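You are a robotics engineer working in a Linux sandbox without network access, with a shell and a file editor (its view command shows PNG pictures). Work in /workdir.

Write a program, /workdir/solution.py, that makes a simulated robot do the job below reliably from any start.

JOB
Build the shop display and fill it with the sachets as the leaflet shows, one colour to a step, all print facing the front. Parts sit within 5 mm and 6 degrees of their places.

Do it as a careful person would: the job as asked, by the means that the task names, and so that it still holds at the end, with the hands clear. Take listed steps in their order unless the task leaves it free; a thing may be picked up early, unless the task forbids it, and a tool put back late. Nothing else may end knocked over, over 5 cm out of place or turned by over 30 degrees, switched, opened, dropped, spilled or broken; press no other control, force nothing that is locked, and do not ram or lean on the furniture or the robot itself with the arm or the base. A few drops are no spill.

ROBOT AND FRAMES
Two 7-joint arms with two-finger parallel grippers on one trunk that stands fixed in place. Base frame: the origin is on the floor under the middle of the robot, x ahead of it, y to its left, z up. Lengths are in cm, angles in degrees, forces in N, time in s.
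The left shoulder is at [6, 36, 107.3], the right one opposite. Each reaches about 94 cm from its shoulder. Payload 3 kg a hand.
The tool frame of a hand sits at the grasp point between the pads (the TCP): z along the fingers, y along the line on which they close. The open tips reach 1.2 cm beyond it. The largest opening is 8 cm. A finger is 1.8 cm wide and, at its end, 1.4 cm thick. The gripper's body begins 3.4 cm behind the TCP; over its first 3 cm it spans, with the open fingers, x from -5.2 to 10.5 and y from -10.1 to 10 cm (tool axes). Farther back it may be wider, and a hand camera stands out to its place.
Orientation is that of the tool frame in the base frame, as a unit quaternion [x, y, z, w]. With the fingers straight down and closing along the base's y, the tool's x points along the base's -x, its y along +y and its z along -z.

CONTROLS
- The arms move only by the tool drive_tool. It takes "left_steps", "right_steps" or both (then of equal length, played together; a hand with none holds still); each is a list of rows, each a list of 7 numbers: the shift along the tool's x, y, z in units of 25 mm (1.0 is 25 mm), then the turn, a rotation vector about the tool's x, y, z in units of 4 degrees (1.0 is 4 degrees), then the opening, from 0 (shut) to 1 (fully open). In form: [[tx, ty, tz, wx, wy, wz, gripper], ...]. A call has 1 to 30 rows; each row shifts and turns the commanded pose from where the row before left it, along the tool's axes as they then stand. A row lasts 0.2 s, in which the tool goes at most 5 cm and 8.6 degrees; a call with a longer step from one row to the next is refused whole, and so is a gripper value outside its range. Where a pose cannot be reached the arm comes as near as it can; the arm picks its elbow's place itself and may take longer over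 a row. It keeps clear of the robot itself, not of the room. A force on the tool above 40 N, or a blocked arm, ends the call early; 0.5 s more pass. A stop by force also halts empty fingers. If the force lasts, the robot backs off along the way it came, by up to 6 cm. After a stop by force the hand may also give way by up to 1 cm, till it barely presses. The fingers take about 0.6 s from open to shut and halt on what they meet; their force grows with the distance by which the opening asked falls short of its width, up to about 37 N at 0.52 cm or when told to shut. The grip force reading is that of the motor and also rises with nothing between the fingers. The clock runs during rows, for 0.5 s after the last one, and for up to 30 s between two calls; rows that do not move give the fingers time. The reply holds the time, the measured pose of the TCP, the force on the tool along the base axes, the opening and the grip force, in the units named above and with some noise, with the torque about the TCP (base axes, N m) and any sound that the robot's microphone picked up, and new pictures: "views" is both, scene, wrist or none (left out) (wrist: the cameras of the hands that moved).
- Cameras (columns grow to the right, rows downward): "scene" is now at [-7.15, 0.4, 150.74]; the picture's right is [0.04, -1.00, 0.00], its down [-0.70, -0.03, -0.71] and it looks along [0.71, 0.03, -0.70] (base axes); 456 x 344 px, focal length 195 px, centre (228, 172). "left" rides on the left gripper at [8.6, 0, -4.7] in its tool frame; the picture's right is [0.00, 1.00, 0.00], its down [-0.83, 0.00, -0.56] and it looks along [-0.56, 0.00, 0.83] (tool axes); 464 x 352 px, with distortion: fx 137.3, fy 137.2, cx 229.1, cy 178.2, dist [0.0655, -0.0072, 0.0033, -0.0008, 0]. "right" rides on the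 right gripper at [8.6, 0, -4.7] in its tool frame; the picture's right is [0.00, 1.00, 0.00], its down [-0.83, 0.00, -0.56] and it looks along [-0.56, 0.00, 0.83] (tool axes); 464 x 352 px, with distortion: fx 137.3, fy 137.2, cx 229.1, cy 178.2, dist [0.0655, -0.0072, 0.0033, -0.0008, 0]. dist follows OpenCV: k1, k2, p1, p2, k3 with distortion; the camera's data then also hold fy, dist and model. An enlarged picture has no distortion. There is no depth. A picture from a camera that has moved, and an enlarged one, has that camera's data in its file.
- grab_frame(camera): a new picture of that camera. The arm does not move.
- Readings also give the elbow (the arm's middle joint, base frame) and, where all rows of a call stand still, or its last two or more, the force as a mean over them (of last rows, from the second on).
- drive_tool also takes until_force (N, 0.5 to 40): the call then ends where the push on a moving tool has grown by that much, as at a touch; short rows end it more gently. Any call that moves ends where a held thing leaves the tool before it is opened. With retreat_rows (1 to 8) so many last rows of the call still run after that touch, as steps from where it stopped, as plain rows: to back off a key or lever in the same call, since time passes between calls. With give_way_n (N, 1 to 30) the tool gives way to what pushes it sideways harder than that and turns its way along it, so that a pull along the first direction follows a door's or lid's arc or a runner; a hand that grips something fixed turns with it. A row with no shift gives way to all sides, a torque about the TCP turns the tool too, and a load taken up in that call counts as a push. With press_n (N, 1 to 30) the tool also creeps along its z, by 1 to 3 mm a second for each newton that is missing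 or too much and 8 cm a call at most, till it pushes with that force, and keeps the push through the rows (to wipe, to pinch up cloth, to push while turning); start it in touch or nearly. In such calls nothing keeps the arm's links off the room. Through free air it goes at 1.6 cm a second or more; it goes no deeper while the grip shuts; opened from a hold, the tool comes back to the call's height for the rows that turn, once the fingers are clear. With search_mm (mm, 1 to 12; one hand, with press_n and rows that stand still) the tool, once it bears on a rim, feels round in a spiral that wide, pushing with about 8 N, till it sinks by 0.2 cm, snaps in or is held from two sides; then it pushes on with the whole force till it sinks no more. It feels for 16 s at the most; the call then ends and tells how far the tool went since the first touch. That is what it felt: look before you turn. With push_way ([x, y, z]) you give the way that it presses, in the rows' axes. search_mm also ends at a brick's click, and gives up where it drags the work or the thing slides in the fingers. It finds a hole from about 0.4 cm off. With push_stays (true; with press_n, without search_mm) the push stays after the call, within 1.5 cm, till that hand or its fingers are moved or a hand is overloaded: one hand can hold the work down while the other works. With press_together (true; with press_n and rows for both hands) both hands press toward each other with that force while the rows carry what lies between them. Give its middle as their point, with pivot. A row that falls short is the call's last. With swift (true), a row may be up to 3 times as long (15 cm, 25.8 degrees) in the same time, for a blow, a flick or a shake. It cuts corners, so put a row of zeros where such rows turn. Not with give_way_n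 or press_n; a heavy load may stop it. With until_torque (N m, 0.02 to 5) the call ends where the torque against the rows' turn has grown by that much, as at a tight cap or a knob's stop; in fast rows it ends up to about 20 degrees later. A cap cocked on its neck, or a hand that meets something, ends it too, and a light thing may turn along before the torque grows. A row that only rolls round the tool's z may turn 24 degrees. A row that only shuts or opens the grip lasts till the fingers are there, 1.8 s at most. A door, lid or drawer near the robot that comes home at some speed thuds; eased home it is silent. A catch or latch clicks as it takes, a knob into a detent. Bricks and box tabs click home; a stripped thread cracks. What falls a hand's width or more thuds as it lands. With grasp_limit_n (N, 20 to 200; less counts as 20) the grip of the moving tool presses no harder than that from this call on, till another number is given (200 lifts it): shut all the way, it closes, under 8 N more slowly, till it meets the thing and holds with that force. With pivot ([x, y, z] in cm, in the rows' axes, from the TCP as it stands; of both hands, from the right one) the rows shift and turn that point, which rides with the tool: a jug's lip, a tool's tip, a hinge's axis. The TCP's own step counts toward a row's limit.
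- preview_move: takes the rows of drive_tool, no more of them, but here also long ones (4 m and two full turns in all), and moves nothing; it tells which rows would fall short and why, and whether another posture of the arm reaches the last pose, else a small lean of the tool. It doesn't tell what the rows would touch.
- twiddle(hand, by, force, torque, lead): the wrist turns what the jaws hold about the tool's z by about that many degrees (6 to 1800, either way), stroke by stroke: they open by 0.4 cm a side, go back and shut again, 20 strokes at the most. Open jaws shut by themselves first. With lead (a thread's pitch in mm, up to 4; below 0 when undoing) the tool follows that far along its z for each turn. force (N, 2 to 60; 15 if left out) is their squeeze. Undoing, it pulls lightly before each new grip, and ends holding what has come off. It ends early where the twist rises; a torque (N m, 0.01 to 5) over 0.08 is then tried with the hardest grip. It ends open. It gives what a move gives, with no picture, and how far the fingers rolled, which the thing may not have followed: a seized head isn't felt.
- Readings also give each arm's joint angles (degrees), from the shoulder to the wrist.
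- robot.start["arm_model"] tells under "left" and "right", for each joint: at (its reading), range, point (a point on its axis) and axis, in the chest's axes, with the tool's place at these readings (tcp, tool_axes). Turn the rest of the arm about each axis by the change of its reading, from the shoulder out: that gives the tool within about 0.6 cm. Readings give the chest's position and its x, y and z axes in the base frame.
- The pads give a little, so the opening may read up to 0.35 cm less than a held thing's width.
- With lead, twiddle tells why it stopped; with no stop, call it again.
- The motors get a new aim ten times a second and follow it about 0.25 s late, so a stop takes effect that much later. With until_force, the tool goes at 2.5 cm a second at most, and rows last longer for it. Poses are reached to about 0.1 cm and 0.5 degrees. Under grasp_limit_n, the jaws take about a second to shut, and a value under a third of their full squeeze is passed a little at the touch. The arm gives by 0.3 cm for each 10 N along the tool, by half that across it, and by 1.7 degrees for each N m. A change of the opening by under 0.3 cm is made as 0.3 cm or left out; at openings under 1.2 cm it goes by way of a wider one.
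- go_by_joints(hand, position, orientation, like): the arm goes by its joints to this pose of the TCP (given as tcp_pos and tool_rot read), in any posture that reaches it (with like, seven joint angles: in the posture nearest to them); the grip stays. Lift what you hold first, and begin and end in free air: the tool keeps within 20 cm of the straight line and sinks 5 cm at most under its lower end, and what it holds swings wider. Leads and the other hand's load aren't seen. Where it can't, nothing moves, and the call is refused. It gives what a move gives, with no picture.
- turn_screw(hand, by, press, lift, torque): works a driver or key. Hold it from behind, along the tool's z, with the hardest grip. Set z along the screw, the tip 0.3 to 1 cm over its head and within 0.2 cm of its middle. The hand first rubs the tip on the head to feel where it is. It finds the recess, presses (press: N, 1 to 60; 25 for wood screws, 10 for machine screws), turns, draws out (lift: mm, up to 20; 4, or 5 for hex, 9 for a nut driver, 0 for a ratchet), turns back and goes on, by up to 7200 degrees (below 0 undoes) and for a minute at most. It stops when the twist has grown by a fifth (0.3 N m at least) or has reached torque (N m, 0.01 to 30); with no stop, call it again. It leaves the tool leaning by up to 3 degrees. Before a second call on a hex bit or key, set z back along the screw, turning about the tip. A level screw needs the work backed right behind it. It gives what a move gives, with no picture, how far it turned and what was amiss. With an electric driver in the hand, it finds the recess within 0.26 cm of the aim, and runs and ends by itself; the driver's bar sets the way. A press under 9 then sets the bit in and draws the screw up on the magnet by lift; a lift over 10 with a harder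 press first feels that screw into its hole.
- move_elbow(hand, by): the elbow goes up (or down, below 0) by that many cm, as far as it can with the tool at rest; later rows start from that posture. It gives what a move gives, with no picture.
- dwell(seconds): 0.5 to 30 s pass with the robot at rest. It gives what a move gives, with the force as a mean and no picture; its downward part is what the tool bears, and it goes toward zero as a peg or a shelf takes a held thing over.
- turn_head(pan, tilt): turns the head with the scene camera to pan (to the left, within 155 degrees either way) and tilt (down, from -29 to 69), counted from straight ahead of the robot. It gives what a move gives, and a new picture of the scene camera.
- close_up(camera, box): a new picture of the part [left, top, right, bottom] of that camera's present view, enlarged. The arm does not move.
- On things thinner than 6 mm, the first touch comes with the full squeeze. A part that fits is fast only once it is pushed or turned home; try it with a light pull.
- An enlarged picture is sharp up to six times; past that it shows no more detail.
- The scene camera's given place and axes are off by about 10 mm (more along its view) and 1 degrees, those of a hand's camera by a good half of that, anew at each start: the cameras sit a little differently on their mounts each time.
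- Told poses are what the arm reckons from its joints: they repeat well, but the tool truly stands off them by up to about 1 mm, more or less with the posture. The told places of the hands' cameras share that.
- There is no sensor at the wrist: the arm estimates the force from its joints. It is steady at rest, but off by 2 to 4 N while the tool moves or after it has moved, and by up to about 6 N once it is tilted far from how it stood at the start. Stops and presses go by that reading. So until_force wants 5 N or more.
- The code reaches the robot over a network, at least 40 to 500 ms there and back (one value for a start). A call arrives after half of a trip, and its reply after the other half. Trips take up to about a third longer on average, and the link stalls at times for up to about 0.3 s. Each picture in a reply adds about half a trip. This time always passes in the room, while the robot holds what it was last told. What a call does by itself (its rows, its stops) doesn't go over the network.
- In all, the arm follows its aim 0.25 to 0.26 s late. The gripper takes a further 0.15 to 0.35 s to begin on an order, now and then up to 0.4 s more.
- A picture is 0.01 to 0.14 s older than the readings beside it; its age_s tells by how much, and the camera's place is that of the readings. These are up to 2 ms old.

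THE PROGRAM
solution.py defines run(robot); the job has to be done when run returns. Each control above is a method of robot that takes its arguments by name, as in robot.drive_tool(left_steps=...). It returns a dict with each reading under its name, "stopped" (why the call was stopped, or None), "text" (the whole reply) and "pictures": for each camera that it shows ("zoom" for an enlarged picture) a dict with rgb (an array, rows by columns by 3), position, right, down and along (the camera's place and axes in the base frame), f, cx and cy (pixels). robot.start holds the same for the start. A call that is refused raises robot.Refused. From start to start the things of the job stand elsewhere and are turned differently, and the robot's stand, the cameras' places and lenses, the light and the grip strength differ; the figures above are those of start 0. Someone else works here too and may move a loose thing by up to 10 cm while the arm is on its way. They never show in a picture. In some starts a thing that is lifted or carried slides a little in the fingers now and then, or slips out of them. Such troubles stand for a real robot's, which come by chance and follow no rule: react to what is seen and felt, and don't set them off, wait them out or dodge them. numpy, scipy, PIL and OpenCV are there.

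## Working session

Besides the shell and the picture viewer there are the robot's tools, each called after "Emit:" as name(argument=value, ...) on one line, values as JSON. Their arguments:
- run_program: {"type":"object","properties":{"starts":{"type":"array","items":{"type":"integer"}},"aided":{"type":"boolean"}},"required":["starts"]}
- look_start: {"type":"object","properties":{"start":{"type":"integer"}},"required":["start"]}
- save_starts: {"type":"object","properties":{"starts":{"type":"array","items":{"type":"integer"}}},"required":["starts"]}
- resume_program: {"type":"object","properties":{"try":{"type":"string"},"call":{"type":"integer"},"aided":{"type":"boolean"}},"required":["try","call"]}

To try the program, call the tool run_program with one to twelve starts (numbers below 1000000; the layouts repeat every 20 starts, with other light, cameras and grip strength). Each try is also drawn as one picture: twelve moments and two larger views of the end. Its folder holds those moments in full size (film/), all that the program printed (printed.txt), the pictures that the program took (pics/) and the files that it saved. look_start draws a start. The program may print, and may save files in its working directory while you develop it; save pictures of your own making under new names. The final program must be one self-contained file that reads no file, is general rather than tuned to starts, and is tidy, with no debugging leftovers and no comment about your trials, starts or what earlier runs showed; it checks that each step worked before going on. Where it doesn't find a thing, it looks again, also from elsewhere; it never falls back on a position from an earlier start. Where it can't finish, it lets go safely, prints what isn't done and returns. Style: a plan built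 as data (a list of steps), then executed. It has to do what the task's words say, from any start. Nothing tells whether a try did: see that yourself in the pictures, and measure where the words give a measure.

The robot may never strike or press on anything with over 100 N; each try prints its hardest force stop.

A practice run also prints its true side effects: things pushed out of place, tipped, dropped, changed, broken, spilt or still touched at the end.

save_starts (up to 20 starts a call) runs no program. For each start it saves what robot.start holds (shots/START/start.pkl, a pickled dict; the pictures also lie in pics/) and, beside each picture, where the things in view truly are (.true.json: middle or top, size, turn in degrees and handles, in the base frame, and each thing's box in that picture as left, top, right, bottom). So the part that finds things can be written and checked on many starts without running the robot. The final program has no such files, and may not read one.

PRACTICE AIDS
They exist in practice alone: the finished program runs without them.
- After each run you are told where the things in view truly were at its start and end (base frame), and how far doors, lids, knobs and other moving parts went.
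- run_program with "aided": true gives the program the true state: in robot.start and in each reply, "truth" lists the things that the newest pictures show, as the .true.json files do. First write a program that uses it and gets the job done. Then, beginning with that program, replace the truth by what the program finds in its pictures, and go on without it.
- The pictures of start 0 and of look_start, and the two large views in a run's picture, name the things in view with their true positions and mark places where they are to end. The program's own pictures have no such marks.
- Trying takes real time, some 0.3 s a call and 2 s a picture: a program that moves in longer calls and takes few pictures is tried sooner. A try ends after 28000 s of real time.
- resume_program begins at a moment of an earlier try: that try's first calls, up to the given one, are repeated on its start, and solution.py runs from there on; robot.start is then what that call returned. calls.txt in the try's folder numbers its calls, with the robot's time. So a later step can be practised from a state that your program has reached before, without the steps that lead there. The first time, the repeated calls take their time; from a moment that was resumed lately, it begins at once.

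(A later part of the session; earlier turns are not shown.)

Emit:
run_program(starts=[200,205,206,210,213,214,217,218], aided=true)

```text
start 200: the program ran to its end; ended at 1297 s after 718 calls; force stops 0; side effects: none; picture: runs/033_start200/film.png
truly, at the start (base frame, cm): display base middle [73.6, 2.8, 73.0], turned -90.0 degrees; stepped side middle [71.7, -35.2, 79.0], turned -91.0 degrees; stepped side middle [71.6, -39.6, 79.0], turned -91.0 degrees; pocket rail middle [78.0, 40.7, 74.0], turned 0.0 degrees; pocket rail middle [77.9, 35.7, 74.0], turned 0.0 degrees; pocket rail middle [77.9, 30.7, 74.0], turned 0.0 degrees; pocket rail middle [77.9, 25.7, 74.0], turned 0.0 degrees; pocket rail middle [77.8, 20.7, 74.0], turned 0.0 degrees; moringa sachet middle [73.9, -26.3, 77.8], turned -91.0 degrees; moringa sachet middle [66.8, -16.8, 77.8], turned -91.0 degrees; roselle sachet middle [77.5, -26.4, 77.8], turned -91.0 degrees; roselle sachet middle [70.4, -16.9, 77.8], turned -91.0 degrees; lemongrass sachet middle [63.2, -16.8, 77.8], turned -91.0 degrees; lemongrass sachet middle [70.3, -26.3, 77.8], turned -91.0 degrees; blue pea sachet middle [66.7, -26.2, 77.8], turned -91.0 degrees; blue pea sachet middle [77.6, -17.0, 77.8], turned -91.0 degrees
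truly, at the end (base frame, cm): display base middle [61.1, 2.4, 73.0], turned -90.0 degrees; stepped side middle [62.7, 12.2, 79.0], turned -90.0 degrees; stepped side middle [62.6, -7.4, 79.0], turned -90.0 degrees; pocket rail middle [67.4, 2.3, 82.4], turned -90.0 degrees; pocket rail middle [64.3, 2.3, 80.8], turned -90.0 degrees; pocket rail middle [61.3, 2.3, 79.2], turned -90.0 degrees; pocket rail middle [58.3, 2.3, 77.6], turned -90.0 degrees; pocket rail middle [55.3, 2.3, 76.0], turned -90.0 degrees; moringa sachet middle [55.6, -2.3, 80.4], turned -90.0 degrees; moringa sachet middle [55.5, 7.1, 80.4], turned -90.0 degrees; roselle sachet middle [58.5, -2.4, 82.0], turned -90.0 degrees; roselle sachet middle [58.6, 7.1, 82.0], turned -90.0 degrees; lemongrass sachet middle [61.5, 7.1, 83.6], turned -90.0 degrees; lemongrass sachet middle [61.5, -2.3, 83.6], turned -90.0 degrees; blue pea sachet middle [64.5, -2.4, 85.2], turned -90.0 degrees; blue pea sachet middle [64.5, 7.1, 85.2], turned -90.0 degrees
The parts sit within 3.5 mm and 3.9 degrees of their places.
The display is built and filled.

start 205: the program ran to its end; ended at 1264 s after 741 calls; force stops 0; side effects: none; picture: runs/033_start205/film.png
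truly, at the start (base frame, cm): display base middle [65.3, 7.8, 73.0], turned -91.0 degrees; stepped side middle [61.9, -31.2, 79.0], turned -87.0 degrees; stepped side middle [62.1, -35.6, 79.0], turned -87.0 degrees; pocket rail middle [69.0, 46.0, 74.0], turned -3.0 degrees; pocket rail middle [68.7, 41.0, 74.0], turned -3.0 degrees; pocket rail middle [68.4, 36.0, 74.0], turned -3.0 degrees; pocket rail middle [68.2, 31.0, 74.0], turned -3.0 degrees; pocket rail middle [68.0, 24.4, 74.0], turned 175.0 degrees; moringa sachet middle [63.4, -22.2, 77.8], turned -87.0 degrees; moringa sachet middle [55.7, -13.2, 77.8], turned -87.0 degrees; roselle sachet middle [67.0, -22.0, 77.8], turned -87.0 degrees; roselle sachet middle [59.3, -13.0, 77.8], turned -87.0 degrees; lemongrass sachet middle [52.1, -13.4, 77.8], turned -87.0 degrees; lemongrass sachet middle [59.8, -22.4, 77.8], turned -87.0 degrees; blue pea sachet middle [56.2, -22.6, 77.8], turned -87.0 degrees; blue pea sachet middle [66.4, -12.6, 77.8], turned -87.0 degrees
truly, at the end (base frame, cm): display base middle [56.8, 7.2, 73.0], turned -91.0 degrees; stepped side middle [58.6, 17.0, 79.0], turned -91.0 degrees; stepped side middle [58.2, -2.6, 79.0], turned -91.0 degrees; pocket rail middle [63.1, 7.1, 82.4], turned -91.0 degrees; pocket rail middle [60.1, 7.0, 80.8], turned -91.0 degrees; pocket rail middle [57.1, 7.1, 79.2], turned -91.0 degrees; pocket rail middle [54.1, 7.2, 77.6], turned -91.0 degrees; pocket rail middle [51.1, 7.2, 76.0], turned 89.0 degrees; moringa sachet middle [51.2, 2.6, 80.4], turned -91.0 degrees; moringa sachet middle [51.4, 11.9, 80.4], turned -91.0 degrees; roselle sachet middle [54.2, 2.5, 82.0], turned -91.0 degrees; roselle sachet middle [54.4, 11.9, 82.0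], turned -91.0 degrees; lemongrass sachet middle [57.4, 11.9, 83.6], turned -91.0 degrees; lemongrass sachet middle [57.2, 2.4, 83.6], turned -91.0 degrees; blue pea sachet middle [60.2, 2.3, 85.2], turned -91.0 degrees; blue pea sachet middle [60.4, 11.7, 85.2], turned -91.0 degrees
Setback: the rail slipped out of the fingers.
The parts sit within 3.2 mm and 3.6 degrees of their places.
The display is built and filled.

start 206: the program ran to its end; ended at 1326 s after 791 calls; force stops 0; side effects: none; picture: runs/033_start206/film.png
truly, at the start (base frame, cm): display base middle [75.5, 12.1, 73.0], turned -89.0 degrees; stepped side middle [70.3, -25.4, 79.0], turned -90.0 degrees; stepped side middle [70.3, -29.8, 79.0], turned -90.0 degrees; pocket rail middle [79.5, 51.1, 74.0], turned -7.0 degrees; pocket rail middle [78.9, 46.1, 74.0], turned -7.0 degrees; pocket rail middle [78.2, 41.2, 74.0], turned -7.0 degrees; pocket rail middle [77.6, 36.2, 74.0], turned -7.0 degrees; pocket rail middle [76.9, 31.2, 74.0], turned -7.0 degrees; moringa sachet middle [72.3, -16.5, 77.8], turned -90.0 degrees; moringa sachet middle [65.1, -7.1, 77.8], turned -90.0 degrees; roselle sachet middle [75.9, -16.5, 77.8], turned -90.0 degrees; roselle sachet middle [68.7, -7.1, 77.8], turned -90.0 degrees; lemongrass sachet middle [61.5, -7.1, 77.8], turned -90.0 degrees; lemongrass sachet middle [68.7, -16.5, 77.8], turned -90.0 degrees; blue pea sachet middle [65.1, -16.5, 77.8], turned -90.0 degrees; blue pea sachet middle [75.9, -7.1, 77.8], turned -90.0 degrees
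truly, at the end (base frame, cm): display base middle [53.8, 10.6, 73.0], turned -89.0 degrees; stepped side middle [55.0, 20.5, 79.0], turned -89.0 degrees; stepped side middle [55.5, 0.8, 79.0], turned -89.0 degrees; pocket rail middle [60.0, 10.9, 82.4], turned -89.0 degrees; pocket rail middle [57.0, 10.9, 80.8], turned -89.0 degrees; pocket rail middle [53.9, 10.8, 79.2], turned -89.0 degrees; pocket rail middle [51.0, 10.6, 77.6], turned -89.0 degrees; pocket rail middle [47.9, 10.5, 76.0], turned -89.0 degrees; moringa sachet middle [48.2, 5.9, 80.5], turned -89.0 degrees; moringa sachet middle [48.0, 15.3, 80.5], turned -89.0 degrees; roselle sachet middle [51.4, 6.0, 82.0], turned -89.0 degrees; roselle sachet middle [51.2, 15.4, 82.0], turned -89.0 degrees; lemongrass sachet middle [54.0, 15.5, 83.6], turned -89.0 degrees; lemongrass sachet middle [54.2, 6.0, 83.6], turned -89.0 degrees; blue pea sachet middle [57.4, 6.3, 85.2], turned -89.0 degrees; blue pea sachet middle [57.1, 15.7, 85.2], turned -89.0 degrees
Setback: the rail does not go into its slot.
Setback: the left hand finds no way.
The parts sit within 5.3 mm and 6.0 degrees of their places.
The display is built and filled.

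start 210: the program ran to its end; ended at 1188 s after 687 calls; force stops 0; side effects: none; picture: runs/033_start210/film.png
truly, at the start (base frame, cm): display base middle [63.6, -1.6, 73.0], turned -85.0 degrees; stepped side middle [61.3, -40.3, 79.0], turned -90.0 degrees; stepped side middle [61.3, -44.7, 79.0], turned -90.0 degrees; pocket rail middle [68.3, 36.0, 74.0], turned 0.0 degrees; pocket rail middle [68.3, 31.0, 74.0], turned 0.0 degrees; pocket rail middle [68.3, 26.0, 74.0], turned 0.0 degrees; pocket rail middle [68.3, 21.0, 74.0], turned 0.0 degrees; pocket rail middle [65.9, 15.0, 74.0], turned -6.0 degrees; moringa sachet middle [63.3, -31.4, 77.8], turned -90.0 degrees; moringa sachet middle [56.1, -22.0, 77.8], turned -90.0 degrees; roselle sachet middle [66.9, -31.4, 77.8], turned -90.0 degrees; roselle sachet middle [59.7, -22.0, 77.8], turned -90.0 degrees; lemongrass sachet middle [52.5, -22.0, 77.8], turned -90.0 degrees; lemongrass sachet middle [59.7, -31.4, 77.8], turned -90.0 degrees; blue pea sachet middle [56.1, -31.4, 77.8], turned -90.0 degrees; blue pea sachet middle [66.9, -22.0, 77.8], turned -90.0 degrees
truly, at the end (base frame, cm): display base middle [54.2, -2.6, 73.0], turned -84.0 degrees; stepped side middle [54.7, 7.3, 79.0], turned -84.0 degrees; stepped side middle [56.6, -12.2, 79.0], turned -84.0 degrees; pocket rail middle [60.2, -2.0, 82.4], turned -85.0 degrees; pocket rail middle [57.2, -2.4, 80.8], turned -85.0 degrees; pocket rail middle [54.3, -2.7, 79.2], turned -85.0 degrees; pocket rail middle [51.3, -3.0, 77.6], turned -85.0 degrees; pocket rail middle [48.3, -3.3, 76.0], turned -85.0 degrees; moringa sachet middle [48.9, -8.1, 80.4], turned -85.0 degrees; moringa sachet middle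 [48.0, 1.3, 80.4], turned -85.0 degrees; roselle sachet middle [52.0, -7.6, 82.0], turned -85.0 degrees; roselle sachet middle [51.0, 1.7, 82.0], turned -85.0 degrees; lemongrass sachet middle [54.0, 2.0, 83.6], turned -85.0 degrees; lemongrass sachet middle [54.9, -7.4, 83.6], turned -85.0 degrees; blue pea sachet middle [57.9, -7.0, 85.2], turned -85.0 degrees; blue pea sachet middle [57.0, 2.4, 85.2], turned -85.0 degrees
The parts sit within 2.5 mm and 3.2 degrees of their places.
The display is built and filled.

start 213: the program ran to its end; ended at 1348 s after 778 calls; force stops 0; side effects: none; picture: runs/033_start213/film.png
truly, at the start (base frame, cm): display base middle [77.4, 3.5, 73.0], turned -95.0 degrees; stepped side middle [71.3, -35.3, 79.0], turned -90.0 degrees; stepped side middle [71.3, -39.7, 79.0], turned -90.0 degrees; pocket rail middle [69.8, 46.0, 73.1], turned -178.0 degrees; pocket rail middle [78.3, 36.0, 74.0], turned 0.0 degrees; pocket rail middle [78.3, 31.0, 74.0], turned 0.0 degrees; pocket rail middle [78.3, 26.0, 74.0], turned 0.0 degrees; pocket rail middle [78.3, 21.0, 74.0], turned 0.0 degrees; moringa sachet middle [73.3, -26.4, 77.8], turned -90.0 degrees; moringa sachet middle [66.1, -17.0, 77.8], turned -90.0 degrees; roselle sachet middle [76.9, -26.4, 77.8], turned -90.0 degrees; roselle sachet middle [69.7, -17.0, 77.8], turned -90.0 degrees; lemongrass sachet middle [62.5, -17.0, 77.8], turned -90.0 degrees; lemongrass sachet middle [69.7, -26.4, 77.8], turned -90.0 degrees; blue pea sachet middle [66.1, -26.4, 77.8], turned -90.0 degrees; blue pea sachet middle [76.9, -17.0, 77.8], turned -90.0 degrees
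truly, at the end (base frame, cm): display base middle [60.5, 3.2, 73.0], turned -95.0 degrees; stepped side middle [62.8, 12.9, 79.0], turned -95.0 degrees; stepped side middle [61.2, -6.7, 79.0], turned -95.0 degrees; pocket rail middle [66.7, 2.7, 82.4], turned -94.0 degrees; pocket rail middle [63.7, 2.8, 80.8], turned 86.0 degrees; pocket rail middle [60.7, 3.1, 79.2], turned 86.0 degrees; pocket rail middle [57.7, 3.3, 77.6], turned 86.0 degrees; pocket rail middle [54.7, 3.6, 76.0], turned 86.0 degrees; moringa sachet middle [54.5, -1.1, 80.4], turned -94.0 degrees; moringa sachet middle [55.2, 8.3, 80.4], turned -94.0 degrees; roselle sachet middle [57.5, -1.3, 82.0], turned -94.0 degrees; roselle sachet middle [58.3, 8.0, 82.0], turned -94.0 degrees; lemongrass sachet middle [61.2, 7.8, 83.6], turned -94.0 degrees; lemongrass sachet middle [60.5, -1.5, 83.6], turned -94.0 degrees; blue pea sachet middle [63.5, -1.9, 85.2], turned -94.0 degrees; blue pea sachet middle [64.2, 7.5, 85.2], turned -94.0 degrees
The parts sit within 2.7 mm and 3.0 degrees of their places.
The display is built and filled.

start 214: the program ran to its end; ended at 1112 s after 640 calls; force stops 0; side effects: shop lemongrass1 on the floor; picture: runs/033_start214/film.png
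truly, at the start (base frame, cm): display base middle [68.6, 8.1, 73.0], turned -96.0 degrees; stepped side middle [65.3, -30.4, 79.0], turned -91.0 degrees; stepped side middle [65.2, -34.8, 79.0], turned -91.0 degrees; pocket rail middle [72.8, 45.2, 74.0], turned -1.0 degrees; pocket rail middle [72.7, 40.2, 74.0], turned -1.0 degrees; pocket rail middle [72.7, 35.2, 74.0], turned -1.0 degrees; pocket rail middle [69.9, 29.5, 74.0], turned -4.0 degrees; pocket rail middle [72.6, 25.2, 74.0], turned -1.0 degrees; moringa sachet middle [67.5, -21.6, 77.8], turned -91.0 degrees; moringa sachet middle [60.5, -12.0, 77.8], turned -91.0 degrees; roselle sachet middle [71.1, -21.7, 77.8], turned -91.0 degrees; roselle sachet middle [64.1, -12.1, 77.8], turned -91.0 degrees; lemongrass sachet middle [56.9, -11.9, 77.8], turned -91.0 degrees; lemongrass sachet middle [63.9, -21.5, 77.8], turned -91.0 degrees; blue pea sachet middle [60.3, -21.4, 77.8], turned -91.0 degrees; blue pea sachet middle [71.3, -12.3, 77.8], turned -91.0 degrees
truly, at the end (base frame, cm): display base middle [58.4, 7.7, 73.0], turned -96.0 degrees; stepped side middle [60.9, 17.5, 79.0], turned -96.0 degrees; stepped side middle [58.9, -2.2, 79.0], turned -96.0 degrees; pocket rail middle [64.5, 7.2, 82.4], turned 84.0 degrees; pocket rail middle [61.6, 7.5, 80.8], turned 84.0 degrees; pocket rail middle [58.5, 7.6, 79.2], turned 84.0 degrees; pocket rail middle [55.6, 7.9, 77.6], turned 84.0 degrees; pocket rail middle [52.6, 8.2, 76.0], turned 84.0 degrees; moringa sachet middle [51.9, 3.7, 80.4], turned -96.0 degrees; moringa sachet middle [52.8, 13.0, 80.4], turned -96.0 degrees; roselle sachet middle [54.9, 3.3, 82.0], turned -96.0 degrees; roselle sachet middle [55.7, 12.7, 82.0], turned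 -96.0 degrees; lemongrass sachet middle [59.2, 12.4, 83.7], turned -95.0 degrees; lemongrass sachet middle [64.5, -69.6, 0.2], turned -120.0 degrees; blue pea sachet middle [60.0, -20.7, 78.7], turned -93.0 degrees; blue pea sachet middle [71.0, -11.7, 78.7], turned -93.0 degrees
Setback: the side slipped out of the fingers.
Setback: the yellow sachet was not caught by the fingers.
Setback: the yellow sachet slipped out of the fingers.
Setback: no hand gets hold of the yellow sachet as it lies.
Setback: no hand gets hold of the yellow sachet as it lies.
Setback: no hand gets hold of the yellow sachet as it lies.
Setback: no hand gets hold of the yellow sachet as it lies.
Setback: no hand gets hold of the yellow sachet as it lies.
Not done: set in the right yellow sachet

start 217: the program ran to its end; ended at 1328 s after 721 calls; force stops 0; side effects: none; picture: runs/033_start217/film.png
truly, at the start (base frame, cm): display base middle [70.0, 8.8, 73.0], turned -88.0 degrees; stepped side middle [66.3, -30.3, 79.0], turned -90.0 degrees; stepped side middle [66.3, -34.7, 79.0], turned -90.0 degrees; pocket rail middle [59.4, 49.9, 73.7], turned 177.0 degrees; pocket rail middle [75.0, 40.9, 74.0], turned -1.0 degrees; pocket rail middle [74.9, 35.9, 74.0], turned -1.0 degrees; pocket rail middle [74.8, 30.9, 74.0], turned -1.0 degrees; pocket rail middle [74.8, 25.9, 74.0], turned -1.0 degrees; moringa sachet middle [68.3, -21.4, 77.8], turned -90.0 degrees; moringa sachet middle [61.1, -12.0, 77.8], turned -90.0 degrees; roselle sachet middle [71.9, -21.4, 77.8], turned -90.0 degrees; roselle sachet middle [64.7, -12.0, 77.8], turned -90.0 degrees; lemongrass sachet middle [57.5, -12.0, 77.8], turned -90.0 degrees; lemongrass sachet middle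 [64.7, -21.4, 77.8], turned -90.0 degrees; blue pea sachet middle [61.1, -21.4, 77.8], turned -90.0 degrees; blue pea sachet middle [71.9, -12.0, 77.8], turned -90.0 degrees
truly, at the end (base frame, cm): display base middle [56.6, 8.0, 73.0], turned -87.0 degrees; stepped side middle [57.6, 17.9, 79.0], turned -87.0 degrees; stepped side middle [58.6, -1.9, 79.0], turned -87.0 degrees; pocket rail middle [62.8, 8.2, 82.4], turned 93.0 degrees; pocket rail middle [59.8, 8.0, 80.8], turned -87.0 degrees; pocket rail middle [56.8, 7.8, 79.2], turned -87.0 degrees; pocket rail middle [53.8, 7.7, 77.6], turned -87.0 degrees; pocket rail middle [50.8, 7.7, 76.0], turned -87.0 degrees; moringa sachet middle [51.2, 3.2, 80.5], turned -87.0 degrees; moringa sachet middle [50.7, 12.5, 80.5], turned -87.0 degrees; roselle sachet middle [54.2, 3.1, 82.1], turned -87.0 degrees; roselle sachet middle [53.7, 12.6, 82.0], turned -87.0 degrees; lemongrass sachet middle [56.8, 12.6, 83.6], turned -87.0 degrees; lemongrass sachet middle [57.3, 3.2, 83.7], turned -87.0 degrees; blue pea sachet middle [60.2, 3.3, 85.3], turned -87.0 degrees; blue pea sachet middle [59.8, 12.8, 85.2], turned -87.0 degrees
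The parts sit within 3.1 mm and 3.5 degrees of their places.
The display is built and filled.

start 218: the program ran to its end; ended at 1376 s after 721 calls; force stops 0; side effects: none; picture: runs/033_start218/film.png
truly, at the start (base frame, cm): display base middle [80.9, -6.5, 73.0], turned -90.0 degrees; stepped side middle [76.3, -45.3, 79.0], turned -90.0 degrees; stepped side middle [76.3, -49.7, 79.0], turned -90.0 degrees; pocket rail middle [84.9, 30.3, 74.0], turned 0.0 degrees; pocket rail middle [84.9, 25.3, 74.0], turned 0.0 degrees; pocket rail middle [84.9, 20.3, 74.0], turned 0.0 degrees; pocket rail middle [85.0, 15.3, 74.0], turned 0.0 degrees; pocket rail middle [85.0, 10.3, 74.0], turned 0.0 degrees; moringa sachet middle [78.3, -36.4, 77.8], turned -90.0 degrees; moringa sachet middle [71.1, -27.0, 77.8], turned -90.0 degrees; roselle sachet middle [81.9, -36.4, 77.8], turned -90.0 degrees; roselle sachet middle [74.7, -27.0, 77.8], turned -90.0 degrees; lemongrass sachet middle [67.5, -27.0, 77.8], turned -90.0 degrees; lemongrass sachet middle [74.7, -36.4, 77.8], turned -90.0 degrees; blue pea sachet middle [71.1, -36.4, 77.8], turned -90.0 degrees; blue pea sachet middle [81.9, -27.0, 77.8], turned -90.0 degrees
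truly, at the end (base frame, cm): display base middle [65.1, -7.2, 73.0], turned -90.0 degrees; stepped side middle [66.7, 2.6, 79.0], turned -90.0 degrees; stepped side middle [66.7, -17.0, 79.0], turned -90.0 degrees; pocket rail middle [71.3, -7.1, 82.4], turned 90.0 degrees; pocket rail middle [68.3, -7.2, 80.8], turned 90.0 degrees; pocket rail middle [65.4, -7.2, 79.2], turned 90.0 degrees; pocket rail middle [62.4, -7.1, 77.6], turned 90.0 degrees; pocket rail middle [59.3, -7.1, 76.0], turned 90.0 degrees; moringa sachet middle [59.5, -11.7, 80.4], turned -90.0 degrees; moringa sachet middle [59.5, -2.3, 80.4], turned -90.0 degrees; roselle sachet middle [62.6, -11.7, 82.0], turned -90.0 degrees; roselle sachet middle [62.6, -2.3, 82.0], turned -90.0 degrees; lemongrass sachet middle [65.6, -2.4, 83.6], turned -90.0 degrees; lemongrass sachet middle [65.6, -11.8, 83.6], turned -90.0 degrees; blue pea sachet middle [68.5, -11.9, 85.2], turned -90.0 degrees; blue pea sachet middle [68.5, -2.4, 85.2], turned -90.0 degrees
The parts sit within 3.4 mm and 3.5 degrees of their places.
The display is built and filled.
```

```bash
cd /workdir && ls runs | tail -12 && wc -l src/*.py && cat lg.sh cp.sh && cat runs/033_start214/printed.txt | tail -40
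```

```text
029_start9
030_start12
031_start12
032_start107
033_start200
033_start205
033_start206
033_start210
033_start213
033_start214
033_start217
033_start218
   215 src/a_model.py
   297 src/b_vision.py
    97 src/b_where.py
   234 src/c_robot.py
   103 src/d_grips.py
    73 src/dev.py
   148 src/e_bench.py
   318 src/f_finder.py
   610 src/g_builder.py
    42 src/h_plan.py
    67 src/z_debug.py
  2204 total
#!/bin/bash
# lg.sh RUN PATTERN before after [width] [nth] : lines round the nth match, compacted
n=$(grep -E '^\[' runs/$1/log.txt | grep -nE "$2" | sed -n "${6:-1}p" | cut -d: -f1)
grep -E '^\[' runs/$1/log.txt | sed -n "$((n-$3>0?n-$3:1)),$((n+$4))p" | ./cp.sh ${5:-200}
#!/bin/bash
sed -E 's/ +/ /g; s/\[ /[/g; s/ \]/]/g; s/array//g; s/(^|[^0-9])0\./\1./g; s/ est-true//g; s/\(?(left|right) hand\)?: //; s/ q \[[-0-9 ]*\]//; s/^\[[0-9]+ /[/' | cut -c1-${1:-200}
Setback: the side slipped out of the fingers.
Setback: the yellow sachet was not caught by the fingers.
Setback: the yellow sachet slipped out of the fingers.
Setback: no hand gets hold of the yellow sachet as it lies.
Setback: no hand gets hold of the yellow sachet as it lies.
Setback: no hand gets hold of the yellow sachet as it lies.
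Setback: no hand gets hold of the yellow sachet as it lies.
Setback: no hand gets hold of the yellow sachet as it lies.
Not done: set in the right yellow sachet
```

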